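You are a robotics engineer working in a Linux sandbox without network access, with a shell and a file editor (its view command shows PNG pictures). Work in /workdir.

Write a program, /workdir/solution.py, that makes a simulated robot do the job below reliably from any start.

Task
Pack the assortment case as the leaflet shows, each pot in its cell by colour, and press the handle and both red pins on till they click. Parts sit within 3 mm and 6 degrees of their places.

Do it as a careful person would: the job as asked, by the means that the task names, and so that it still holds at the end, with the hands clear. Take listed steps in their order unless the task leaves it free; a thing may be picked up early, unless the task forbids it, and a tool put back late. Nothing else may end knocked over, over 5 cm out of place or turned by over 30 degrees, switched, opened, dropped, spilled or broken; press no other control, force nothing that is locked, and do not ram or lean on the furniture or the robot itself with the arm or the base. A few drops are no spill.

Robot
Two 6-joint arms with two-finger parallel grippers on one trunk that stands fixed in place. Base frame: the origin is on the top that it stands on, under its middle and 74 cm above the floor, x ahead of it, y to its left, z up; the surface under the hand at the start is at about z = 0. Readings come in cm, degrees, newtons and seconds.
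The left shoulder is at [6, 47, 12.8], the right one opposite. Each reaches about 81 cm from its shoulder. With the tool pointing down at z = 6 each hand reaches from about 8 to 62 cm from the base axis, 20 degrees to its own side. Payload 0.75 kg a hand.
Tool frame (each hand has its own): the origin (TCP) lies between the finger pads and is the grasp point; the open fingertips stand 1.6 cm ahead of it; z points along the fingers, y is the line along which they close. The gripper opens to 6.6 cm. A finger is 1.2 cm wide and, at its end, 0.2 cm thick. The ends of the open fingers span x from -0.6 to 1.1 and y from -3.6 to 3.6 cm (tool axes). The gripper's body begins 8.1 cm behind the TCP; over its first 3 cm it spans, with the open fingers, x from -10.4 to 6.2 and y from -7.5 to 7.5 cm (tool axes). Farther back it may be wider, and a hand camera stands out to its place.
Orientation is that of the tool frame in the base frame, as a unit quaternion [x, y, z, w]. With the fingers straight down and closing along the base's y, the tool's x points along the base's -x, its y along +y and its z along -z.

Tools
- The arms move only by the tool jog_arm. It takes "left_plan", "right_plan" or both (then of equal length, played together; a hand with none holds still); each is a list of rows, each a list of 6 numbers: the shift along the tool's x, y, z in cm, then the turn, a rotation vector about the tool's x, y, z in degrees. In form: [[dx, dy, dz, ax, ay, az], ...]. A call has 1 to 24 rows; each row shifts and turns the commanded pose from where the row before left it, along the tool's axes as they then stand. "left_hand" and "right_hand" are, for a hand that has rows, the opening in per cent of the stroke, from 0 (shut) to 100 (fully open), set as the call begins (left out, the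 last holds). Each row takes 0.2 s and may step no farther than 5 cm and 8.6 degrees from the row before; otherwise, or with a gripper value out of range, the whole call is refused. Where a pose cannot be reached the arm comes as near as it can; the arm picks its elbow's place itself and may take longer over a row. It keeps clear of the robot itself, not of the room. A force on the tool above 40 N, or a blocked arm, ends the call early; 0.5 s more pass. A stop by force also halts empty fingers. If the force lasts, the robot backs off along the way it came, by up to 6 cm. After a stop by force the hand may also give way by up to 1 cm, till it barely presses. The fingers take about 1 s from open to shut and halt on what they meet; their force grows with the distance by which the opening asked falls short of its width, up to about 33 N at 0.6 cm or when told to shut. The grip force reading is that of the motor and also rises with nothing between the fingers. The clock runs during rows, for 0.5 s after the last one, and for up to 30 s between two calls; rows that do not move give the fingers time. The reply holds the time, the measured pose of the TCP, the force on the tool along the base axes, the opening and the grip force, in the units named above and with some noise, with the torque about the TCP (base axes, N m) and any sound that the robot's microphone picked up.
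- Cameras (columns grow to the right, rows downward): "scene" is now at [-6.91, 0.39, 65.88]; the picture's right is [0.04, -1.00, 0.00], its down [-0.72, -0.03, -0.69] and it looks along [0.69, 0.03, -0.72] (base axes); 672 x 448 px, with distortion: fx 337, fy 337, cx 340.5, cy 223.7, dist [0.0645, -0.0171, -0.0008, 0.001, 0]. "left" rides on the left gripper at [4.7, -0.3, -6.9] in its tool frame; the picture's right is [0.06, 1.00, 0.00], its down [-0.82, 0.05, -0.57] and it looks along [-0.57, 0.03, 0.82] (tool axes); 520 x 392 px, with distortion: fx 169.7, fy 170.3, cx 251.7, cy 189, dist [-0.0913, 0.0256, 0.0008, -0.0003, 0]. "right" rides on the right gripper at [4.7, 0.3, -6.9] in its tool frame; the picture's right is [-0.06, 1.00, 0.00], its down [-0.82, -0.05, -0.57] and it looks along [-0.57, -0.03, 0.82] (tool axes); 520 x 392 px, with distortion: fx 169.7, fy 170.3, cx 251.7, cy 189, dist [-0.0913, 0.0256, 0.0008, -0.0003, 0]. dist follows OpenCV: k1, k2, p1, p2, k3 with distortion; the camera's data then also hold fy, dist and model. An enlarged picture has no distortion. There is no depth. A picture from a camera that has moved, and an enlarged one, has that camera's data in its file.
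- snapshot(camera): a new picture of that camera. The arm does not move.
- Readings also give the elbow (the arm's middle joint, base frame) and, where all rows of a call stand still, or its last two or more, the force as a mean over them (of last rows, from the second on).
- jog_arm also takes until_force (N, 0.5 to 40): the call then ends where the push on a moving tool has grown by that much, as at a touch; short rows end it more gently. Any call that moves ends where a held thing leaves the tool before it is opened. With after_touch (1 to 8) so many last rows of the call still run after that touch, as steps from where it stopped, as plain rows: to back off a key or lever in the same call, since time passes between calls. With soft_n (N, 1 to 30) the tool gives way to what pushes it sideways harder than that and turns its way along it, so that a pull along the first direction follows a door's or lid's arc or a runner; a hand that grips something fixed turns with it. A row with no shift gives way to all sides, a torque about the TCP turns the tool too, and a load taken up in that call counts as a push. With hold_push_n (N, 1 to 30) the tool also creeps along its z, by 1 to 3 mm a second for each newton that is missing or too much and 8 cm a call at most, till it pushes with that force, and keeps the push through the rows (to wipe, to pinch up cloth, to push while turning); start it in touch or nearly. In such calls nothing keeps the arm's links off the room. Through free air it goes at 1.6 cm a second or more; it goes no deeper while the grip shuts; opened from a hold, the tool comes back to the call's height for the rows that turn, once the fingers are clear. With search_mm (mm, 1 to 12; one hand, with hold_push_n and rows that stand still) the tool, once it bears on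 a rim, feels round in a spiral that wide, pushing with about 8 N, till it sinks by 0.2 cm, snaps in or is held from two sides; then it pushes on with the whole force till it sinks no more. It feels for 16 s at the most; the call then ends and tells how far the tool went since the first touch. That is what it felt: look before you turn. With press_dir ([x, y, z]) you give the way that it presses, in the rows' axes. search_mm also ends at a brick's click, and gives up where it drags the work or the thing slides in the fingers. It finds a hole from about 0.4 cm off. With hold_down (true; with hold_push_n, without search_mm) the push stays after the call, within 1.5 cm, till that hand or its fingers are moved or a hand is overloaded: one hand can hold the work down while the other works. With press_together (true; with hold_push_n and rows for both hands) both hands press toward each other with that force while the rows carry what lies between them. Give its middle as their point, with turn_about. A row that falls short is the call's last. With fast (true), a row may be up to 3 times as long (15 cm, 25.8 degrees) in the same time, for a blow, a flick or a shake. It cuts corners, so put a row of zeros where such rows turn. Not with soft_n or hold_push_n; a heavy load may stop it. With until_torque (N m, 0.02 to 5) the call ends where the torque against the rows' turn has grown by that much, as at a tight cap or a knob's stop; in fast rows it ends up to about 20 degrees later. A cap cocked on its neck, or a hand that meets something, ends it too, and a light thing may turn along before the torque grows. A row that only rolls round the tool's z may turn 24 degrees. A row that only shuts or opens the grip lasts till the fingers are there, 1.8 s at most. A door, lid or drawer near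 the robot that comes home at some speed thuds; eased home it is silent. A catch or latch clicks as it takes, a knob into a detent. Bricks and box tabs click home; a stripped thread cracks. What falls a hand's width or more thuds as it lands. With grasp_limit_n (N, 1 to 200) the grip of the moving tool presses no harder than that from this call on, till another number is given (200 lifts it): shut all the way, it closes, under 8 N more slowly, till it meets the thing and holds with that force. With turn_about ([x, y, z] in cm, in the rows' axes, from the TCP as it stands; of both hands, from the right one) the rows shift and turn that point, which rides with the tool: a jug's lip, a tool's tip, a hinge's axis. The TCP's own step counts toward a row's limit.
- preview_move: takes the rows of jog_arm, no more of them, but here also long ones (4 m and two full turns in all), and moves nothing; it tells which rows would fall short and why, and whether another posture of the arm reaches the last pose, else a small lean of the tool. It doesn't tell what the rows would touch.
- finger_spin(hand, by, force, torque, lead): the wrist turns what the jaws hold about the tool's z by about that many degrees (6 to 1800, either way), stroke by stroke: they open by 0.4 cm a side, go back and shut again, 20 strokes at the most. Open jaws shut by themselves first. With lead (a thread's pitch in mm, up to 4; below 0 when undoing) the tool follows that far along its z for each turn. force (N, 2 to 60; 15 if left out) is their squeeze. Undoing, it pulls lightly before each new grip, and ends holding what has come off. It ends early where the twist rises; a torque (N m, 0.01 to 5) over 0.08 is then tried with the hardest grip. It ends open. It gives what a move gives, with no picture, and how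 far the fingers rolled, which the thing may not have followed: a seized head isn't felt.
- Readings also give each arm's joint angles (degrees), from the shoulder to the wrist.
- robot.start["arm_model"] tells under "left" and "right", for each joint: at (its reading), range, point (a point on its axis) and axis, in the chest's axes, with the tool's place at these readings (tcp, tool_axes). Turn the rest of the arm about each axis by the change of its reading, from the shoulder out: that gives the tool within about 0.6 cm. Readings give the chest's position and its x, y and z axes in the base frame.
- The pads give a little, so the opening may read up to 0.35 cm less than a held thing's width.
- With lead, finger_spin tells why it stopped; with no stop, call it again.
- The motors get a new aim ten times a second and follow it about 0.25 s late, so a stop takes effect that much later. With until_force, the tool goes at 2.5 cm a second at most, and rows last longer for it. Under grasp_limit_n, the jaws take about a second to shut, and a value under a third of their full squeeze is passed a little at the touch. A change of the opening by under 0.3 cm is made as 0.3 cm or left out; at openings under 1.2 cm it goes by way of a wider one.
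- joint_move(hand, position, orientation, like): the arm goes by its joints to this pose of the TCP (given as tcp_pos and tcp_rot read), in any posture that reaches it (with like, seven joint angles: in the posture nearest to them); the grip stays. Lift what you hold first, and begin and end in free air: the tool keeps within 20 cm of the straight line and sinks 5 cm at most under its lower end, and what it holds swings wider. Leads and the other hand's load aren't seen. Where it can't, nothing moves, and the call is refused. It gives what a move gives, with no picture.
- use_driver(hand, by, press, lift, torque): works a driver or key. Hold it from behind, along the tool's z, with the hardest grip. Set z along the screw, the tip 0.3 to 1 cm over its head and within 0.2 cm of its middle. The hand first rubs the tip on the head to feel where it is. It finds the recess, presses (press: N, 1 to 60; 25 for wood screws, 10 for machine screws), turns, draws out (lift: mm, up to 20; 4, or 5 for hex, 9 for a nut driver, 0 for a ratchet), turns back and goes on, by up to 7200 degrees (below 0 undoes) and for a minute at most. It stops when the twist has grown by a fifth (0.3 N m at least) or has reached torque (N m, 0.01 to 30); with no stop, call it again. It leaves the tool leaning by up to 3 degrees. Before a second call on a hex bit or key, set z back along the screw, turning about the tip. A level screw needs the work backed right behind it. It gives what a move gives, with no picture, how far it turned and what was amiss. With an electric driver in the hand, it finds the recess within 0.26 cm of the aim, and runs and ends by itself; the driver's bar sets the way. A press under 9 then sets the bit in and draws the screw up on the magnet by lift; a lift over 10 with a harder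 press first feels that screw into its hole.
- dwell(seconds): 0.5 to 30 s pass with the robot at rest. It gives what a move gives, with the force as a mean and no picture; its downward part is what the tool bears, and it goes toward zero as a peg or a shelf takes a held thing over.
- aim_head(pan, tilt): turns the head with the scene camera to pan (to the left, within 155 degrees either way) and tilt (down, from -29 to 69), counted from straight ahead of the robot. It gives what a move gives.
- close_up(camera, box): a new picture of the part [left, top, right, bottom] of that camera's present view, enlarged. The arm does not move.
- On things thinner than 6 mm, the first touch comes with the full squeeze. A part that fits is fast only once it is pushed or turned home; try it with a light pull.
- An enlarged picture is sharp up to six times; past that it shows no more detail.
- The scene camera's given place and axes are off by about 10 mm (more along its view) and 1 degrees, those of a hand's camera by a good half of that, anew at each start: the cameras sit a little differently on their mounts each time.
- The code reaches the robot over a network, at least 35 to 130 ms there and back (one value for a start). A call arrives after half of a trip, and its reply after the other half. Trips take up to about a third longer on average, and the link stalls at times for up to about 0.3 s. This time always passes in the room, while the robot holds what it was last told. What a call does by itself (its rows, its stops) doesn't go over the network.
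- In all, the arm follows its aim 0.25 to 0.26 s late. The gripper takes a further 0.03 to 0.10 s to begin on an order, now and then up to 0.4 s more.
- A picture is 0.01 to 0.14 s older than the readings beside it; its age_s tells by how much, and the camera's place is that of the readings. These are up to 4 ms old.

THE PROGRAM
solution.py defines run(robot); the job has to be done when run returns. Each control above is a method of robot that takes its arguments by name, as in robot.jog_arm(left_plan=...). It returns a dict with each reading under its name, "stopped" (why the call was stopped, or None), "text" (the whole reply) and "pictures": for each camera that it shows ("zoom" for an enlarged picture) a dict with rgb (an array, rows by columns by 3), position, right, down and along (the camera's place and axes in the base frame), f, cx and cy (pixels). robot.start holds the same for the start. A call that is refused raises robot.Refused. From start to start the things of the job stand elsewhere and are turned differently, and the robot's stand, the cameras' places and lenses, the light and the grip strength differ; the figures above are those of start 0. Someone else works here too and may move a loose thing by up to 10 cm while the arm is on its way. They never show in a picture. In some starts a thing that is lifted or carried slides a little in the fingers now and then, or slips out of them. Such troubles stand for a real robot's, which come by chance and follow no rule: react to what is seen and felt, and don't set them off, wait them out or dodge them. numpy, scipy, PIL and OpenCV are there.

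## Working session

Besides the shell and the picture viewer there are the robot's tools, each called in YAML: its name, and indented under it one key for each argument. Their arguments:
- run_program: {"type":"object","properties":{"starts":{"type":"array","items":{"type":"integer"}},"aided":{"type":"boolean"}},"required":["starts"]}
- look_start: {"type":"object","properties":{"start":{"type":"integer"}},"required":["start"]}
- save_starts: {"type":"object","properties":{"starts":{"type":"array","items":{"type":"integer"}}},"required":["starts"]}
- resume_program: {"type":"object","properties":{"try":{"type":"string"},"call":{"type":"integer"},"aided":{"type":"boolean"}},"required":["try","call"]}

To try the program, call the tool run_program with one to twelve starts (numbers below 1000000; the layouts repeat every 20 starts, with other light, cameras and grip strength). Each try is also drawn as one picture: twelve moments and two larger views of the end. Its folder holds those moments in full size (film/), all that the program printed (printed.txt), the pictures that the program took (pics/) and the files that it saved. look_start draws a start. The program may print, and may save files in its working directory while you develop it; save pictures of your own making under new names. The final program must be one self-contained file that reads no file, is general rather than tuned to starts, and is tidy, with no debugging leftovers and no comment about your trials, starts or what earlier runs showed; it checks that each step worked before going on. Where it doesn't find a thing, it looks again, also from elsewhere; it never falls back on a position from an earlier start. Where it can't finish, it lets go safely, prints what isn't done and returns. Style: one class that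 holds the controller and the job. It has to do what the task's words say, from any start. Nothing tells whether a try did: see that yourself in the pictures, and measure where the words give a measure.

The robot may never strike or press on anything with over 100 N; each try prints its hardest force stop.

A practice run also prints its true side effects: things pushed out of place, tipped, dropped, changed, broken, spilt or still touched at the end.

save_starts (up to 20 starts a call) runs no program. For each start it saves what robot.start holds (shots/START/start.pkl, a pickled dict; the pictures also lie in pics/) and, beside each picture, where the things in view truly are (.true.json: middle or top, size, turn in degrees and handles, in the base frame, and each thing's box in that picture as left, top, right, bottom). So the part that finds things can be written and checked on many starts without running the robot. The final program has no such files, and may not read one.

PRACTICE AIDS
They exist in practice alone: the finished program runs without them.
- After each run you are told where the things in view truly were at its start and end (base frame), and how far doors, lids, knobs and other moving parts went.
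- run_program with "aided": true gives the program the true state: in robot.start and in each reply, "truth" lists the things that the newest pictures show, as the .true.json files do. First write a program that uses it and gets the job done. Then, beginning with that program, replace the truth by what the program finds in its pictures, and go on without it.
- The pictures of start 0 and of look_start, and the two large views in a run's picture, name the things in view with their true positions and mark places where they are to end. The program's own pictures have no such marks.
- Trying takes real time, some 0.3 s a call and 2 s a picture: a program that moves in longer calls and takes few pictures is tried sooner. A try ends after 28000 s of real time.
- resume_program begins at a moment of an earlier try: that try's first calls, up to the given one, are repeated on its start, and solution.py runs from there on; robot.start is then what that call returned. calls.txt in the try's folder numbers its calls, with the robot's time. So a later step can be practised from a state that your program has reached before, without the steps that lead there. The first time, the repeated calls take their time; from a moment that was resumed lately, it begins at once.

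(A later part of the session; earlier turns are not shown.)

```bash
cd /workdir && cat src/50_plan.py src/40_look.py
```

```text
    # ------------------------------------------------------------------ keeping clear, and choosing grasps

    @staticmethod
    def hand_balls(opening):
        """Points on a hand, each with the room that it should keep: none at the fingertips."""
        balls = [(4.9, 0, -7.2, 1.8), (0, 0, -14, 5), (0, 0, -20, 5), (-7.5, 0, -12, 4.5)]
        for z in (1.5, 1.1, 0.7, 0.3, -0.2, -0.8, -1.5, -2.3, -3.2, -4.2, -5.2, -6.5):
            low, high, inner, outer = (np.interp(-z, -FINGER[:, 0], FINGER[:, k]) for k in range(1, 5))
            balls += [(x, side * (opening / 2 + y), z, 0.04 * (1.5 - z))
                      for x in np.linspace(low, high, 4) for y in (inner, outer) for side in SIDES]
        balls += [(x, y, z, 1.3) for x in np.linspace(-2.4, 5.4, 5) for y in np.linspace(-7, 7, 8) for z in (-8.8, -11)]
        balls += [(x, y, -8.8, 1.3) for x in (-4.3, -6.2, -8, -9.8) for y in (-2.4, 0, 2.4)]
        return np.array(balls)

    def distance(self, points, ignore=()):
        """How far points lie from the nearest solid, up to about 7 cm; negative inside one."""
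        result = np.full(len(points), 7.0)
        for name, shape in self.shapes.items():
            if any(self.rides_on(name, frame) for frame in ignore):
                continue
            local = carry(inverse(self.where(name)), points).astype(np.float32)
            near = np.flatnonzero((np.abs(local - shape["middle"]) < shape["half"] + 7).all(1))
            local, planes, rods = local[near].T, shape["planes"], shape["rods"][:, :, None]
            blocks = (planes[:, :, :3] @ local - planes[:, :, 3:]).max(1)
            radial = np.hypot(local[0] - rods[:, 0], local[1] - rods[:, 1]) - rods[:, 4]
            rounds = np.maximum(radial, np.maximum(rods[:, 2] - local[2], local[2] - rods[:, 3]))
            result[near] = np.minimum(result[near], np.vstack([blocks, rounds]).min(0))
        return result

    def clearance(self, hand, q, opening, ignore=(), load=None):
        """The room left around the hand, its forearm and its load, for each row of joint angles."""
        balls = self.hand_balls(opening)
        if load:
            points = carry(self.frames[load][1], self.shapes[load]["edges"][::6, :3])
            balls = np.vstack([balls, np.column_stack([points, np.zeros(len(points))])])
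        elbow, wrist, tool = self.true_chain(hand, q)
        points = balls[:, :3] @ np.swapaxes(tool[:, :3, :3], 1, 2) + tool[:, None, :3, 3]
        forearm = np.linspace(elbow[:, :3, 3], wrist[:, :3, 3], 7, axis=1)
        points, room = np.concatenate([points, forearm], 1), np.r_[balls[:, 3], np.full(7, 5.0)]
        own = [hand, f"{hand} forearm", f"{hand} upper arm"]
        return (self.distance(points.reshape(-1, 3), own + list(ignore)).reshape(len(q), -1) - room).min(1)

    @staticmethod
    def strain(q, reserve=0):
        """What it costs an arm to take rows of joint angles: more near its limits, and inf beyond."""
        margin = np.degrees(np.minimum(q - JOINT_LIMITS[0], JOINT_LIMITS[1] - q)) - reserve
        cost = 0.5 * np.exp(-np.maximum(margin, 0) / 8).sum(-1) + 0.08 * q[..., 3] ** 2 + 0.02 * q[..., 5] ** 2
        return np.where(margin.min(-1) > 0, cost + 5 * np.exp(-q[..., 2] / 0.2), np.inf)

    def arm_shapes(self):
        return [name for name in self.shapes if name.startswith(HANDS) and not name.endswith("stand")]

    @staticmethod
    def spins(turns):
        return hinge(2, np.arange(turns) * 2 * np.pi / turns, 0)

    def site_costs(self, hand, name, T, holds, gape):
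        """For each grasp, the best tool pose on a part at pose T and its cost; more where the hand has failed."""
        turns, ignore = KINDS[self.parts[name]].turns, [name] + self.arm_shapes()
        poses = T @ self.spins(turns) @ np.array([hold.pose for hold in holds])[:, None]
        q, tilt = self.joints_for(hand, poses), np.degrees(np.arccos(np.clip(-poses[..., 2, 2], -1, 1)))
        slack = -LAST_RESERVE if name in self.held.values() and len(holds) == 1 else 0
        cost = self.strain(q, slack) + self.strain(self.joints_for(hand, backed(poses, 5)), slack) + (tilt / 30) ** 2
        cost[tilt > 65] = np.inf
        for failed in self.setbacks[hand]:
            cost += 2 * np.exp(-(((poses - failed) / (0.3, 0.3, 0.3, 3)) ** 2).sum((-2, -1)))
        for k, hold in enumerate(holds):
            fit, extra = np.flatnonzero(cost[k] < cost[k].min() + 2.5), np.full(turns, np.inf)
            if len(fit):
                room = self.clearance(hand, q[k, fit], hold.width + gape, ignore)
                extra[fit] = np.where(room > -0.2, 2 * np.maximum(0.8 - room, 0) ** 2 + 20 * np.maximum(-room, 0), np.inf)
            cost[k] += extra
        return poses[np.arange(len(holds)), cost.argmin(1)], cost.min(1)

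    def pick_costs(self, hand, name):
        """For each grasp, how best to pick a part up and what that costs; more where the fingers cannot open wide."""
        wide, narrow = (self.site_costs(hand, name, self.where(name), KINDS[self.parts[name]].grasps, gape)
                        for gape in (GAPE, GAPE / 2))
        cramped = np.isinf(wide[1])
        return np.where(cramped[:, None, None], narrow[0], wide[0]), np.where(cramped, narrow[1] + 8, wide[1])

    def spare_site(self, name):
        """A free place in front of the board, in reach of both hands, where a part can be stood."""
        middle = self.where("base")[1, 3]
        spots = np.array([(x, middle + y, 2.5) for y in (0, -6, 6, -12, 12) for x in (-12, -15)])
        ring = [(x, y, 0) for x in (-2.5, 0, 2.5) for y in (-5, 0, 5)]
        room = [self.distance(spot + ring, ["table", name] + self.arm_shapes()).min() for spot in spots]
        return Site("table", pose(spots[np.argmax(np.minimum(room, 2))] * (1, 1, 0)))

    def endings(self, hand, name, holds, sites):
        """For each grasp, what it costs to put a part down at the best of some sites, and that site."""
        best = [(np.inf, None, False)] * len(holds)
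        for (frame, T), onward in sites:
            poses, costs = self.site_costs(hand, name, self.where(frame) @ T, holds, 0.7)
            for k, hold in enumerate(holds):
                if costs[k] + hold.cost + onward < best[k][0] and (hold.final or onward):
                    turned = inverse(self.where(frame)) @ poses[k] @ inverse(hold.pose)
                    best[k] = costs[k] + hold.cost + onward, Site(frame, turned), not onward
        return best

    def route(self, name, site):
        """The best way to get a part to a site: directly, from hand to hand, or by a spare place."""
        kind, sites, starts = KINDS[self.parts[name]], [(site, 0)], {}
        for hand in HANDS:
            if self.held[hand] == name:
                hold = self.grasp[hand]._replace(pose=inverse(self.frames[name][1]))
                starts[hand] = [hold], [None], np.zeros(1)
            elif name not in self.held.values():
                starts[hand] = kind.grasps, *self.pick_costs(hand, name)

        def direct():
            return min((Route(costs[k] + cost, hand, holds[k], picks[k], None, *ending)
                        for hand, (holds, picks, costs) in starts.items()
                        for k, (cost, *ending) in enumerate(self.endings(hand, name, holds, sites))),
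                       key=lambda route: route.cost)

        best = direct()
        if best.cost > DETOUR and self.parts[name].endswith(("pot", "handle")) and "lid" not in name:
            spare = self.spare_site(name)
            onward = min(np.min(self.site_costs(hand, name, spare.pose, kind.grasps, GAPE)[1] + [
                ending[0] for ending in self.endings(hand, name, kind.grasps, sites)]) for hand in HANDS)
            sites.append((spare, DETOUR + onward))
            best = direct()
        for hand, (holds, picks, costs) in starts.items():
            if costs.min() + DETOUR < best.cost and "lid" not in name:
                best = self.passing_route(name, hand, holds, picks, costs, sites, best)
        return best

    def aloft(self, anchor, count=4000):
        """Random poses in the base frame that have an anchor point in the free air between the arms."""
        poses = np.tile(np.eye(4), (count, 1, 1))
        poses[:, :3, :3] = Rotation.from_quat(self.random.normal(size=(count, 4))).as_matrix()
        poses[:, :3, 3] = self.random.uniform((15, -10, 12), (27, 10, 19), (count, 3)) - poses[:, :3, :3] @ anchor
        return poses

    def passing_route(self, name, giver, holds, picks, costs, sites, best):
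        """A route with a meeting of the hands above the free table, if one beats the best so far."""
        kind, taker = KINDS[self.parts[name]], other(giver)
        endings = self.endings(taker, name, kind.grasps, sites)
        takes = [(hold._replace(pose=spin @ hold.pose), ending) for hold, ending in zip(kind.grasps, endings)
                 if ending[0] + costs.min() + DETOUR < best.cost for spin in self.spins(min(kind.turns, 12))]
        gives = np.flatnonzero(np.isfinite(costs))
        if not takes:
            return best
        meetings = self.aloft(kind.anchor)

        def effort(hand, tool):
            T = meetings @ tool
            return (self.strain(self.solve(hand, T), 5) + 0.5 * (1 + T[:, 2, 2]) ** 2).astype(np.float32)

        taking = np.array([effort(taker, hold.pose) + effort(taker, hold.pose @ pose(-9 * Z)) for hold, _ in takes])
        options, count = [], max(2, min(200 // (len(gives) * len(takes)), 20))
        for k in gives:
            efforts = effort(giver, holds[k].pose) + taking / 2
            for (hold, ending), row in zip(takes, efforts):
                if np.linalg.norm((hold.pose - holds[k].pose) @ (0, 0, -11, 1)) > 16:
                    options += [(costs[k] + DETOUR + row[m] + ending[0], k, hold, self.where("base") @ meetings[m])
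                                for m in np.argpartition(row, count)[:count]]
        for cost, k, hold, T in sorted(options, key=lambda option: option[0])[:1500]:
            if cost < best.cost and self.can_meet(name, giver, holds[k], taker, hold, T):
                return Route(cost, giver, holds[k], picks[k], (T, hold), None, False)
        return best

    def can_meet(self, name, giver, given, taker, taken, T):
        """Whether both hands have room to hold a part at pose T, and to come and go."""
        saved, room = (self.q[giver], self.opening[giver]), np.inf
        for back in (0, 6):
            self.q[giver] = self.joints_for(giver, T @ given.pose @ pose(-back * Z))
            self.opening[giver] = given.width + GAPE
            self.draw_arm(giver)
            ways = T @ taken.pose @ np.array([pose(-far * Z) for far in ((0,) if back else (0, 3, 9))])
            room = min(room, self.clearance(taker, self.joints_for(taker, ways), taken.width + GAPE, [name]).min())
            if room > 0.2:
                own = self.clearance(giver, self.q[giver][None], given.width, [name] + self.arm_shapes())[0]
                room = min(room, own - 1, 1 - self.strain(self.q[giver]) / 10)
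            if room <= 0.2:
                break
        self.q[giver], self.opening[giver] = saved
        self.draw_arm(giver)
        return room > 0.2

    def viewpoint(self, hand, T, distance=8):
        """A tool pose from which the hand's camera sees a frame's origin, from its x side if it can.

        The arm should not hide that place from the scene camera.
        """
        leans = [np.eye(3)] + [about(about(Z, way) @ X, tilt) for way in range(0, 360, 45) for tilt in (15, 30, 45)]
        poses = np.array([pose(T[:3, 3], lean @ about(Z, yaw) @ DOWN) @ pose((0.4 * distance, 0, -distance))
                          for lean in leans for yaw in range(0, 360, 30)])
        q, sight = self.joints_for(hand, poses), unit((poses @ self.mount[hand])[:, :3, 3] - T[:3, 3])
        cost = self.strain(q) + 0.3 * np.linalg.norm(q - self.q[hand], axis=1) + 3 * (1 + poses[:, 2, 2])
        elbow, wrist, tool = (frames[:, :3, 3] - T[:3, 3] for frames in self.true_chain(hand, q))
        for points, radius in (((tool + wrist) / 2, 11), (wrist, 6), ((3 * wrist + elbow) / 4, 6), ((wrist + elbow) / 2, 6)):
            aside = np.linalg.norm(np.cross(points, unit(self.where("scene camera")[:3, 3] - T[:3, 3])), axis=1)
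            cost += 0.3 * np.maximum(radius - aside, 0)
        return self.roomy(hand, poses, cost + 6 * np.maximum(0.5 - np.abs(sight @ T[:3, 0]), 0))

    def showing_pose(self, hand):
        """A tool pose in which the scene camera sees a held part from the side of a finger."""
        poses = self.where("base") @ self.aloft(PAD)
        q, sight = self.joints_for(hand, poses), unit(self.where("scene camera")[:3, 3] - poses[:, :3, 3])
        cost = self.strain(q, 5) + 0.3 * np.linalg.norm(q - self.q[hand], axis=1) + 2 * (1 + poses[:, 2, 2])
        return self.roomy(hand, poses, cost + 10 * np.maximum(0.85 - np.abs((sight * poses[:, :3, 1]).sum(1)), 0))

    def roomy(self, hand, poses, costs):
        """The cheapest of some tool poses that leaves room around the hand."""
        for T in poses[np.argsort(costs)[:np.isfinite(costs).sum()]]:
            if self.clearance(hand, self.joints_for(hand, T)[None], FULL_OPENING, load=self.held[hand])[0] > 1.2:
                return T
        raise Trouble("there is no place to look from")

    def travel(self, hand, T, opening=None):
        """Takes the tool to a pose by its joints, lifting the arm on the way as far as it takes."""
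        if not self.in_step[hand]:
            self.get_in_step(hand)
        start, goal = self.q[hand], self.joints_for(hand, T)
        if opening is not None and abs(opening - self.opening[hand]) > 0.15:
            self.grip(hand, opening)
        share = self.eased(max(np.degrees(np.abs(goal - start) * (1.5, 1.5, 1.2, 1, 1, 1)).max() / 5, 4))
        level, best = start + np.outer(share, goal - start), (-np.inf, None)
        for lift in np.radians([0, 2, 4, 7, 11, 16, 24]):
            path = level
            if lift:
                up = np.outer(self.eased(np.degrees(lift) / 2), -lift * np.eye(6)[1])
                path = np.vstack([start + up, level + up[-1], goal + up[-1] - up])
            room = self.clearance(hand, np.vstack([start, path]), self.opening[hand], load=self.held[hand])
            way = np.r_[0, np.cumsum(np.linalg.norm(np.diff(np.vstack([start, path]), axis=0), axis=1))]
            wanted = np.minimum(np.minimum(room[0] + 3 * way, room[-1] + 3 * (way[-1] - way)) - 0.15, 0.9)
            best = max(best, ((room - wanted).min(), path), key=lambda pair: pair[0])
            if best[0] >= 0:
                break
        if min(best[0], room[-1]) < -0.8:
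            raise Trouble("there is no clear way for the arm")
        if not self.follow(hand, best[1]) or apart(self.where(hand), T)[0] > 2:
            raise Trouble("the arm met something on its way")

    def rest_pose(self, hand):
        side = np.sign(self.shoulder[hand][1])
        return self.where("base") @ pose((22, side * 50, 20), DOWN)

    def park(self, hand):
        """Folds an arm back, out of the other's way and out of the scene camera's view of the kit."""
        if apart(self.where(hand), self.rest_pose(hand))[0] > 3:
            self.travel(hand, self.rest_pose(hand))

    # ------------------------------------------------------------------ looking

    @staticmethod
    def camera_pose(view):
        axes = Rotation.from_matrix(np.array([view["right"], view["down"], view["along"]]).T)
        return pose(view["position"], axes.as_matrix())

    def picture(self, camera, point=None, width=20.0):
        """A new picture without distortion; given a point, an enlarged one of that width around it."""
        frame, (f, centre, size) = f"{camera} camera", self.lenses[camera]
        if point is None:
            view = self.ask("snapshot", camera=camera)["pictures"][camera]
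        else:
            p = carry(inverse(self.where(frame)), point)
            half = size * np.clip(f * width / max(p[2], 1) / size[0], 1 / 6, 1) / 2
            middle = np.clip(p[:2] / max(p[2], 1) * f + centre, half, size - half)
            corners = np.r_[middle - half, middle + half].round().astype(int).tolist()
            view = self.ask("close_up", camera=camera, box=corners)["pictures"]["zoom"]
        rgb = np.ascontiguousarray(view["rgb"])
        if view.get("dist") is not None:
            lens = np.array([[view["f"], 0, view["cx"]], [0, view["fy"], view["cy"]], [0, 0, 1]])
            plain = np.array([[view["f"], 0, view["cx"]], [0, view["f"], view["cy"]], [0, 0, 1]])
            rgb = cv2.undistort(rgb, lens, np.array(view["dist"], float), None, plain)
        return {"rgb": rgb.astype(np.float32), "f": view["f"], "centre": np.array([view["cx"], view["cy"]]),
                "frame": frame, "read": self.camera_pose(view)}

    def flatten(self, picture, T, xs, ys):
        """Samples a picture on a grid in the x-y plane of a pose."""
        grid = np.stack([*np.meshgrid(xs, ys, indexing="ij"), np.zeros((len(xs), len(ys)))], -1)
        pixels = self.project(picture, carry(T, grid)).astype(np.float32)
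        return cv2.remap(picture["rgb"], pixels, None, cv2.INTER_LINEAR, borderMode=cv2.BORDER_REPLICATE)

    def landmarks(self):
        """The shapes whose places are known well enough to steer by."""
        sure = [name for name, kind in self.parts.items() if "lid" not in kind and name not in self.held.values()
                and np.linalg.norm(self.doubt[name][:3]) < 0.2]
        return ["board", "case"] + sure

    @staticmethod
    def share(match, names):
        """The share of some shapes' edge points that were found; a few points alone count for little."""
        found, sought, _ = sum(match[name] for name in names)
        return found / max(sought, 24)

    def views(self, hand, name, scene):
        """The hand's picture, an enlarged one of a part if that shows more, and the scene camera's if asked."""
        pictures = [self.picture(hand)]
        self.q[hand] = self.solve(hand, pictures[0]["read"] @ inverse(self.mount[hand]))
        self.draw_arm(hand)
        if name:
            f, centre, size = self.lenses[hand]
            pixels = np.clip(self.project(pictures[0], self.corners(self.shapes[name], self.where(name))), 0, size)
            middle, span = (pixels.max(0) + pixels.min(0)) / 2, ((np.ptp(pixels, axis=0) + 30) / size).max()
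            if span < 0.72:
                point = carry(self.where(f"{hand} camera"), np.r_[middle - centre, f])
                pictures[0]["skip"] = name
                pictures.append(self.picture(hand, point, max(span, 0.36) * size[0]))
        if scene:
            self.place("scene view", pose(), "scene camera")
            picture = self.picture("scene", self.middle(name), 2 * self.shapes[name]["radius"] + 12)
            pictures.append(dict(picture, frame="scene view"))
        return pictures

    def look(self, hand, parts=(), scene=False):
        """Fits the hand and some parts to new pictures.

        Tells for each part whether it was seen, or None if it is hidden.  Unseen parts keep their poses.
        """
        pictures = self.pictures = self.views(hand, parts[0] if parts else None, scene)
        verdicts = dict.fromkeys(parts)
        parts = [name for name in parts if sum(self.probes(picture, [name])["firm"].sum() for picture in pictures) > 24]
        slopes, before = self.expect(hand)
        names = [name for name in self.landmarks() if name not in verdicts] + parts
        fixed = [name for name in names if name != self.held[hand]]
        frames, start = dict(self.frames), self.where(hand)
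        for slack in (1, 9):
            free = {hand: np.linalg.cholesky(before * slack), "case": self.doubt["case"]}
            free.update({name: self.doubt[name] for name in parts})
            free.update({"scene view": spread(0.01, 0.05)} if scene else {})
            roots, match = self.fit(pictures, names, free)
            self.steady[hand] = self.share(match, fixed) > 0.4
            if self.steady[hand]:
                self.error_doubt[hand] *= slack
                self.learn(hand, slopes, before * slack, roots[hand] @ roots[hand].T, gap(start, self.where(hand)))
                break
            self.frames = dict(frames)
        else:
            self.error_doubt[hand][24:, 24:] += np.diag(ARM_DOUBT[24:] ** 2)
            roots, match = self.fit(pictures, parts, {name: self.doubt[name] for name in parts}) if parts else ({}, {})
        for name in parts:
            found, sought, score = match[name]
            verdicts[name] = bool(found + score > 0.5 * max(sought, 24))
            if verdicts[name]:
                self.doubt[name] = widen(roots[name], spread(0.02, 0.2))
            else:
                self.frames[name] = frames[name]
        return verdicts

    def reconsider(self, name, poses, doubt):
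        """Fits a part to the last pictures from other poses.  Moves it, and returns True, if one is clearly better."""
        parent, present = self.frames[name]
        match = self.fit(self.pictures, [name], {name: spread(0.01, 0.1)})[1]
        best = 1.15 * max(match[name][2], 0) + 6, present, self.doubt[name]
        for T in poses:
            self.place(name, T, parent)
            roots, match = self.fit(self.pictures, [name], {name: doubt})
            if match[name][2] > best[0] and self.share(match, [name]) > 0.55:
                best = match[name][2], self.frames[name][1], widen(roots[name], spread(0.05, 0.7))
        self.frames[name], self.doubt[name] = (parent, best[1]), best[2]
        return best[1] is not present

    def leeway(self, name, shift, degrees, axes=None):
        """The doubt in a part's pose from shifts along some axes and turns about them; the kit's if none are given."""
        D = inverse(self.where(name)) @ (pose(self.middle(name)) if axes is None else axes)
        R = D[:3, :3]
        return np.block([[R, np.cross(np.eye(3), D[:3, 3]) @ R], [np.zeros((3, 3)), R]]) @ spread(shift, degrees)

    @staticmethod
    def corners(shape, T):
        return carry(T, shape["middle"] + shape["half"] * list(itertools.product(SIDES, repeat=3)))

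    def middle(self, name):
        return carry(self.where(name), self.shapes[name]["middle"])

    def add_part(self, kind, T, doubt, name=None):
        name = name or next(name for name in (f"{kind} {k}" for k in itertools.count(1)) if name not in self.parts)
        self.parts[name], self.doubt[name] = kind, doubt
        self.place(name, T, None, KINDS[kind].solids)
        return name

    def drop_part(self, name):
        for table in (self.parts, self.doubt, self.frames, self.shapes):
            table.pop(name)

    # ------------------------------------------------------------------ finding the kit

    def find_kit(self):
        """Matches a drawing of the board to the scene picture, and sets the kit frame on it."""
        self.place("board", pose(), None, BOARD)
        self.place("case", pose(), None, CASE)
        self.place("lid", KINDS["lid"].homes[0], None, KINDS["lid"].solids)
        self.doubt["case"] = spread((0.06, 0.06, 0.01), (0.05, 0.05, 0.3))
        arms = {name: self.shapes.pop(name) for name in list(self.shapes) if name.startswith(HANDS)}
        self.place("overhead", pose((6, 0, 1000), np.column_stack([Y, X, -Z])))
        rows, columns = np.mgrid[:64, :156]
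        overhead = {"frame": "overhead", "f": 2000, "centre": np.array([78, 32])}
        drawing = self.render(overhead, np.column_stack([columns.ravel(), rows.ravel()]))[2].reshape(64, 156, 3)
        self.shapes.pop("lid")
        self.shapes.update(arms)
        picture, best = self.picture("scene"), (-1, None)
        self.place("scene camera", picture["read"], "base")
        for yaw in range(-24, 25, 2):
            T, xs, ys = pose(1.2 * Z, about(Z, yaw)), np.arange(0, 75, 0.5), np.arange(-75, 75, 0.5)
            flat = self.flatten(picture, self.where("base") @ T, xs, ys)
            scores = cv2.matchTemplate(*(np.float32(tone(im)) for im in (flat, drawing)), cv2.TM_CCOEFF_NORMED)
            _, score, _, (j, i) = cv2.minMaxLoc(scores)
            best = max(best, (score, T @ pose((xs[i + 20], ys[j + 78], -1.2))), key=lambda pair: pair[0])
        self.place("base", inverse(best[1]))
        self.note(self.reply)
        _, match = self.fit([picture], ["board", "case"], {"scene camera": spread(1.5, 1.2)})
        if best[0] < 0.4 or self.share(match, ["board", "case"]) < 0.3:
            raise Trouble("the kit is not in sight")
        self.place("neighbour", pose(), None, NEIGHBOUR)

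    def sharpen_scene_camera(self):
        pictures = [self.picture("scene", (6, y, 2), 40) for y in (24, 0, -24)]
        free = {"scene camera": spread(0.7, 0.6), "case": self.doubt["case"]}
        self.fit(pictures, ["board", "case"], free)

    def check_kit(self):
        """Follows the board, should it have been pushed."""
        before, picture = self.where("base"), self.picture("scene", (6, 0, 2), 75)
        match = self.fit([picture], ["board", "case"], {"base": spread((0.8, 0.8, 0.001), (0.001, 0.001, 1.5))})[1]
        if self.share(match, ["board", "case"]) < 0.45 or apart(before, self.where("base"))[0] < 0.15:
            self.place("base", before)
        self.note(self.reply)

    def find_camera_mount(self, hand):
        """Finds where the hand's camera truly sits, from the fingers' edges at two openings."""
        camera, doubt = f"{hand} camera", spread(0.6, 0.5)
        for opening in (FULL_OPENING, 2.5):
            self.grip(hand, opening)
            fingers = [f"{hand} finger {side}" for side in SIDES]
            picture = self.picture(hand, carry(self.where(hand), PAD), 16)
            doubt = widen(self.fit([picture], fingers, {camera: doubt})[0][camera], spread(0.02, 0.05))
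```

```bash
cd /workdir && cat src/45_search.py; cat dev/ed.py dev/mock.py
```

```text
    def read_leaflet(self):
        """Finds the leaflet by its view from above, and returns the colours of the cells in it."""
        picture, step = self.picture("scene", (26, 0, 8), 70), 0.1
        plane = pose((25, 0, LEAFLET_HEIGHT), LEAFLET_LEAN)
        xs, ys = np.arange(-16, 16, step), np.arange(-36, 36, step)
        flat = tone(self.flatten(picture, plane, xs, ys))
        flat -= np.median(flat[flat[..., 0] > np.percentile(flat[..., 0], 80)], axis=0)
        u, v = np.mgrid[-40:41, -70:71] * step
        discs = [np.hypot(u - x, v - y) for x, y in LEAFLET_DISCS]
        drawing = np.dstack([-0.4 * ((abs(u) < 3.45) & (abs(v) < 6.45)), 0.7 * (np.min(discs, 0) < 1)])
        features = np.dstack([flat[..., 0], np.hypot(flat[..., 1], flat[..., 2])])
        _, score, _, (j, i) = cv2.minMaxLoc(cv2.matchTemplate(np.float32(features), np.float32(drawing), cv2.TM_CCOEFF_NORMED))
        hues = [np.median(flat[i:i + 81, j:j + 141, 1:][disc < 0.6], axis=0) for disc in discs]
        likeness = unit(hues) @ unit(tone(np.array([COLOURS[colour] for colour in CAPS]))[:, 1:]).T
        if score < 0.5 or likeness.max(1).min() < 0.8:
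            raise Trouble("the leaflet cannot be read")
        eye = self.where("scene camera")[:3, 3]
        sight = carry(plane, (xs[i + 40], ys[j + 70], 0)) - eye
        self.place("leaflet", pose(eye + sight * (LEAFLET_HEIGHT - eye[2]) / sight[2], LEAFLET_LEAN), None, LEAFLET)
        return [CAPS[k] for k in likeness.argmax(1)]

    # ------------------------------------------------------------------ searching for parts

    def sift(self, picture):
        """Notes on a coarse grid of a picture: depth, and for each material whether it shows where the model has none."""
        small = cv2.resize(picture["rgb"], None, fx=0.5, fy=0.5, interpolation=cv2.INTER_AREA)
        pixels = np.dstack(np.indices(small.shape[:2])[::-1]) * 2 + 0.5
        _, material, colour, _, depth = (v.reshape(*small.shape[:2], *v.shape[1:])
                                         for v in self.render(picture, pixels.reshape(-1, 2)))
        seen, expected = tone(small), tone(colour)
        ground = np.isin(material, [MATERIALS.index("table"), MATERIALS.index("board")])
        seen -= np.median((seen - expected)[ground], axis=0) if ground.any() else 0
        light = np.where(ground, np.clip((seen - expected)[..., 0], -0.3, 0.3), 0)
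        seen[..., 0] -= cv2.medianBlur(np.uint8(light * 400 + 128), 61) / 400 - 0.32
        odd = np.where(material == BLIND, np.linalg.norm(seen[..., 1:], axis=2), np.linalg.norm(seen - expected, axis=2))
        miss = np.linalg.norm(seen[:, :, None] - tone(PALETTE), axis=3)
        for k, strength in itertools.product(VIVID, (0.65, 1.3)):
            shade = tone(PALETTE[k]) * (1, strength, strength)
            miss[..., k] = np.minimum(miss[..., k], np.linalg.norm((seen - shade) * (0.5, 1, 1), axis=2))
        for level in (28, 58):
            miss[..., BLACK] = np.minimum(miss[..., BLACK], np.linalg.norm(seen - tone(np.full(3, level)), axis=2))
        votes = np.where((miss < odd[..., None]) & (miss < miss.min(2, keepdims=True) + 0.12), 1.0, -1.0)
        grain = cv2.morphologyEx(seen[..., 0], cv2.MORPH_GRADIENT, np.ones((3, 3)))
        votes[..., JAR], votes[..., GLASS] = np.where(np.maximum(odd, grain * 1.5) > 0.1, 0.5, -0.5), 0
        specks = cv2.morphologyEx(seen[..., 0], cv2.MORPH_BLACKHAT, np.ones((13, 13))) > 0.08
        specks &= (np.linalg.norm(seen[..., 1:], axis=2) < 0.25) & (cv2.erode(np.uint8(ground), np.ones((3, 3))) > 0)
        votes[..., MATERIALS.index("case")] = np.where(specks, 1, -1)
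        votes[(material == BLIND) & (odd < 0.5)] = 0
        for known in np.unique(material):
            votes[cv2.dilate(np.uint8(material == known), np.ones((3, 3))) > 0, known] = 0
        picture.update(rays=self.rays(picture, pixels.reshape(-1, 2)).reshape(small.shape), depth=depth, votes=votes)

    def support(self, picture, shape, T, stride=1):
        """The sum of the votes for a shape at a pose, and how many pixels could have voted for it."""
        pixels = np.clip(self.project(picture, self.corners(shape, T)) / 2, 0, 2000).astype(int)
        window = tuple(slice(along.min(), along.max() + 1, stride) for along in pixels.T[::-1])
        rays, eye = picture["rays"][window].reshape(-1, 3), self.where(picture["frame"])[:3, 3]
        reach = self.pierce(shape, carry(inverse(T), eye), rays @ T[:3, :3])[0]
        reach[shape["materials"] == GLASS] = np.inf
        shown = np.flatnonzero(reach.min(0) < picture["depth"][window].ravel())
        materials = shape["materials"][reach.argmin(0)[shown]]
        return picture["votes"][window].reshape(-1, len(MATERIALS))[shown, materials].sum(), (materials != JAR).sum()

    def relief(self):
        """Heights of all that a part could lie on, on a half-centimetre grid about the kit frame."""
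        shapes, rows = self.shapes, np.dstack(np.indices((200, 260))[::-1]).reshape(-1, 2)
        self.shapes = {name: shape for name, shape in shapes.items() if not any(
            self.rides_on(name, hand) or name.startswith(hand) for hand in HANDS) and name != "leaflet"}
        depth = np.minimum(*self.render({"frame": "overhead", "f": 2000, "centre": np.array([130, 100])}, rows)[3:])
        self.shapes = shapes
        return 1000 - depth.reshape(200, 260) / np.sqrt(1 + ((rows - (130, 100)) ** 2).sum(1) / 4e6).reshape(200, 260)

    @staticmethod
    def rested(shape, T, ray, relief, bounds=(-9, 9)):
        """Shifts a pose along a line of sight till the shape rests on what lies under it."""
        rise = 0.0
        for _ in range(3):
            spots = carry(T, shape["edges"][::8, :3]) + ray * rise / ray[2]
            cells = np.clip(np.round((spots[:, :2] - (6, 0)) * 2 + (100, 130)).astype(int), 0, (199, 259))
            rise = np.clip(rise + np.percentile(relief[cells[:, 0], cells[:, 1]] - spots[:, 2], 90), *bounds)
        return pose(ray * rise / ray[2]) @ T

    def lying_poses(self, kind, shape, eye, ray, relief, leaning):
        """Poses in which a part could rest, or also lean on something, with its anchor on a line of sight."""
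        poses, long, rests = [], shape["radius"] > 8, [rest[:3, :3] for rest in kind.rests]
        if leaning:
            slopes = [0] if kind.turns > 2 else [0, -10, 10] if long else [0, -15, 15, -35, 35]
            rests += [about(X, slope) @ about(Y, roll) for slope in slopes for roll in range(0, 180, 18)]
        for rest in rests:
            for yaw in range(0, 360, 6 if long else 15) if kind.turns == 2 or abs(rest[2, 2]) < 0.99 else [0]:
                R = about(Z, yaw) @ rest
                T = self.rested(shape, pose(eye + ray * (3 - eye[2]) / ray[2] - R @ kind.anchor, R), ray, relief)
                x, y, z = carry(T, kind.anchor)
                if z < 13 and -28 < x < 34 and -45 < y < 55:
                    poses.append(T)
        return poses

    def try_pose(self, kind, T, doubt, pictures):
        """Fits a new part from a pose.  Returns a score, which is 0 if it does not match, and its pose."""
        name = self.add_part(kind, T, doubt)
        match = self.fit(pictures, [name], {name: doubt})[1]
        strayed = np.linalg.norm(np.linalg.solve(doubt, gap(T, self.where(name))))
        T, shape = self.where(name), self.shapes[name]
        self.drop_part(name)
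        votes, area = np.sum([self.support(picture, shape, T) for picture in pictures], 0)
        share, vivid = self.share(match, [name]), KINDS[kind].colour in CAPS
        sound = share > 0.5 and votes > 0.4 * area or share > 0.58 and not vivid
        score = max(votes, 0) + 4 * match[name][0]
        if len(pictures) > 1:
            sunk = -self.distance(carry(T, shape["edges"][:, :3]), self.arm_shapes()).min()
            score = max(match[name][2], 0) * np.exp(-(max(sunk - 0.15, 0) / 0.4) ** 2)
        return sound * (strayed < 5) * score * np.exp(-strayed ** 2 / 60), T

    def spot_at_home(self, kind, picture):
        """The pose of one more part of a kind that a sifted picture shows in its rack."""
        model, shape = KINDS[kind], self.prepare(KINDS[kind].solids)
        doubt = spread((0.15, 0.15, 0.02), (0.3, 1.5 if "divider" in kind else 0.3, 1.5))
        for T in model.homes:
            votes, area = self.support(picture, shape, T)
            free = all(np.linalg.norm(self.where(name)[:3, 3] - T[:3, 3]) > 1.5 for name in self.parts)
            if free and area and (votes > 0.2 * area or model.colour not in CAPS):
                score, fitted = self.try_pose(kind, T, doubt, [picture])
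                if score and apart(T, fitted)[0] < 0.5:
                    return fitted

    def patches(self, picture, model):
        """The lines of sight to the patches of a part's colour in a sifted picture, those of its size first."""
        mask = np.uint8(picture["votes"][..., MATERIALS.index(model.colour)] > 0)
        height, blobs = self.where(picture["frame"])[2, 3] - 2, np.zeros((0, 3))
        for size in (2, 3 + 2 * int(0.12 * picture["f"] / height)):
            opened = cv2.morphologyEx(mask, cv2.MORPH_OPEN, np.ones((size, size)))
            _, _, stats, centres = cv2.connectedComponentsWithStats(opened)
            new = [(*centre, area) for centre, area in zip(centres[1:], stats[1:, 4])
                   if (np.hypot(*(blobs[:, :2] - centre).T) > 2).all()]
            blobs = np.vstack([blobs, np.reshape(new, (-1, 3))])
        rays = self.rays(picture, blobs[:, :2] * 2 - 0.5)
        misfit = np.abs(np.log(blobs[:, 2] * (2 * height / rays[:, 2] / picture["f"]) ** 2 / model.area))
        return [rays[k] for k in np.argsort(misfit) if rays[k, 2] < -0.2 and misfit[k] < 1.8]

    def spot_loose(self, kind, pictures, hints=()):
        """The pose of one more part of a kind, wherever it lies; it takes two pictures to find one that leans."""
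        model, shape, relief = KINDS[kind], self.prepare(KINDS[kind].solids), self.relief()
        stereo, guesses = len(pictures) > 1, []
        for picture in pictures:
            self.sift(picture)
            eye = self.where(picture["frame"])[:3, 3]
            for ray in self.patches(picture, model)[:3 if stereo else 12]:
                guesses += self.lying_poses(model, shape, eye, ray, relief, stereo and model.grasps)
        stride = 3 if stereo and model.area > 15 else 1
        votes = np.array([sum(max(self.support(picture, shape, T, stride)[0], 0) for picture in pictures) for T in guesses])
        distinct = list(hints)
        for k in np.argsort(-votes)[:(votes > 0).sum()]:
            if len(distinct) < (40 if stereo else 8) and all(np.any(np.greater(apart(guesses[k], T), (3, 20))) for T in distinct):
                distinct.append(guesses[k])
        fits = [self.try_pose(kind, T, self.resting_doubt(kind, T), pictures) for T in distinct]
        score, T = max(fits, key=lambda pair: pair[0], default=(0, None))
        if score:
            return T if stereo else self.rested(shape, T, carry(T, model.anchor) - eye, relief, (-0.3, 1))

    @staticmethod
    def resting_doubt(kind, T):
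        """How far a part that was put down somehow may be from a guessed pose."""
        level = abs(T[2, 2]) > 0.9998
        root = spread((0.6, 0.6, 0.3), (0.7, 0.7, 8)) if level else spread((0.6, 0.6, 0.45), 8)
        middle = T[:3, :3] @ KINDS[kind].anchor
        root[:3, 3:] = np.cross(np.eye(3), middle) @ root[3:, 3:]
        return block_diag(T[:3, :3].T, T[:3, :3].T) @ root

    def missing(self):
        return list((self.kit - Counter(self.parts.values())).elements())

    def gather(self, pictures):
        """Adds to the model the missing parts that the scene camera's pictures show: first those in the racks."""
        for picture in pictures:
            self.sift(picture)
            for kind in self.missing():
                T = self.spot_at_home(kind, picture)
                if T is not None:
                    self.add_part(kind, T, spread((0.1, 0.1, 0.02), 0.7))
        for picture in pictures:
            for kind in self.missing():
                T = self.spot_loose(kind, [picture])
                if T is not None:
                    T = self.spot_loose(kind, [self.picture("scene", carry(T, KINDS[kind].anchor), 30)])
                if T is not None:
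                    self.add_part(kind, T, self.resting_doubt(kind, T))

    def hover(self, point, width):
        """Brings a free hand to where its camera shows a place of some width, and returns that hand."""
        hand = min(HANDS, key=lambda hand: 99 * bool(self.held[hand]) + abs(self.where(f"{hand} stand")[1, 3] - point[1]))
        self.park(other(hand))
        self.travel(hand, self.viewpoint(hand, pose(point, ACROSS), 3 + 0.35 * width), FULL_OPENING)
        return hand

    def two_views(self, point, width):
        """Pictures of a place from a free hand and from the scene camera."""
        hand = self.hover(point, width)
        self.look(hand)
        return [self.picture(camera, point, width) for camera in (hand, "scene")]

    def make_sure(self, name):
        """Has a closer look at a part that was only glimpsed."""
        if name not in self.held.values() and np.linalg.norm(self.doubt[name][:3]) > 0.8:
            kind, T = self.parts[name], self.where(name)
            pictures = self.two_views(self.middle(name), 2 * self.shapes[name]["radius"] + 9)
            self.drop_part(name)
            better = self.spot_loose(kind, pictures, [T])
            T = T if better is None else better
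            self.add_part(kind, T, 0.5 * self.resting_doubt(kind, T), name)

    def search(self, kind=None):
        """Looks for missing parts with the scene camera; for one of the given kind, also with the hands."""
        for hand in HANDS:
            self.park(hand)
        self.gather([self.picture("scene", (4, y, 0), 58) for y in (-28, 28, 0)])
        if kind in self.missing():
            self.gather([self.picture("scene")])
        for x, y in (self.lost_at[:2], (8, 28), (8, 8), (8, -8), (8, -28), (-12, -18), (-12, 0), (-12, 18)):
            if kind in self.missing():
                T = self.spot_loose(kind, self.two_views(np.array([x, y, 2]), 34))
                if T is not None:
                    self.add_part(kind, T, self.resting_doubt(kind, T))
def edit(p,*pairs):
    p='/workdir/'+p; s=open(p).read()
    for a,b in pairs:
        assert s.count(a)==1,(p,s.count(a),a)
        s=s.replace(a,b)
    open(p,'w').write(s)
def cut(p,a,b,new):
    p='/workdir/'+p; s=open(p).read(); i=s.index(a); j=s.index(b,i) if b else len(s); open(p,'w').write(s[:i]+new+s[j:])
import sys,inspect as I; sys.path.insert(0,'/workdir/dev')
from off import *
class M(Packer):
    def send(s,hand,commands,**o):
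        s.rows+=len(commands); s.q[hand]=np.array(commands[-1]); s.draw_arm(hand); return True
    def get_in_step(s,h): pass
    def grip(s,h,o): s.opening[h]=o if o>0 else s.grasp[h].width-.1; s.draw_arm(h)
    def look(s,h,parts=(),scene=False):
        s.npic+=1+bool(scene)
        for n in parts: s.doubt[n]=spread(.05,.5)
        return dict.fromkeys(parts,True)
    def make_sure(s,n): pass
    def reconsider(s,*a): return False
    def bear_down(s,*a): s.clicked=True; return True
    def report(s,t): print('   TROUBLE',t); raise SystemExit if s.stop else t
    def route(s,name,site):
        t=time.process_time(); r=super().route(name,site)
        if not np.isfinite(r.cost): print('NO ROUTE',name)
        elif name not in s.held.values() or not r.final:
            tl=lambda T:'%.0f'%np.degrees(np.arccos(-T[2,2]))
            print('  ',name,'%.1f'%r.cost,r.hand,'pick',tl(r.pick) if r.pick is not None else '-','meet %s %s'%(tl(r.meeting[0]@r.grasp.pose),tl(r.meeting[0]@r.meeting[1].pose)) if r.meeting else ('put ' if r.final else 'spare ')+tl(s.where(r.site.frame)@r.site.pose@r.grasp.pose),'cpu %.1f'%(time.process_time()-t)) if s.verbose or not r.final or r.cost>2 else 0
        return r
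for a in sys.argv[1:]:
    s,dy=(a+':0').split(':')[:2]
    r=Run('008_start'+s); p=r.at(99,M); ks=sorted(r.files); p.place('neighbour',pose(),None,NEIGHBOUR); p.verbose=0; p.stop=0
    p.robot.k=ks[6]-1; colours=p.read_leaflet(); pics=[r.pic(p,k) for k in ks[4:6]]
    p.kit.update({'long divider':1,'short divider':3,'red pot':2,'yellow pot':2,'green pot':2,'blue pot':2,'pin':2,'handle':1,'lid':1})
    p.picture=lambda cam,pt,w: min(pics,key=lambda q:np.linalg.norm(p.project(q,pt)-(336,224))); p.gather(pics)
    for n in p.parts:
        T=p.where(n); low=carry(T,p.shapes[n]['edges'][:,:3])[:,2].min()
        if low<0: p.place(n,raised(T,-low))
    p.place('base',pose(-float(dy)*Y)@p.where('base')); p.rows=p.npic=0
    for h in HANDS: p.lag[h]*=0; p.lag_doubt[h]*=0; p.draw_arm(h)
    packer.FRICTION[:]=1e-9; packer.GEAR_LOSS[:]=0
    print('==',a,inverse(p.where('base'))[:3,3]); t=time.time()
    for st in p.steps(colours):
        try:
            if st.kind=="short divider" and p.verbose==0: h,_=p.fetch(p.choose(st.kind,st.site),st.site); p.show(h); T=p.where(h); print("   show",T[:3,3],T[:3,2],np.degrees(p.q[h]))
            p.install(st)
        except Trouble as e: import traceback; print('FAILED',st[0],[f.name for f in traceback.extract_tb(e.__traceback__)]); break
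    print('   rows',p.rows,'pics',p.npic,'t %.0f'%(time.time()-t))
```

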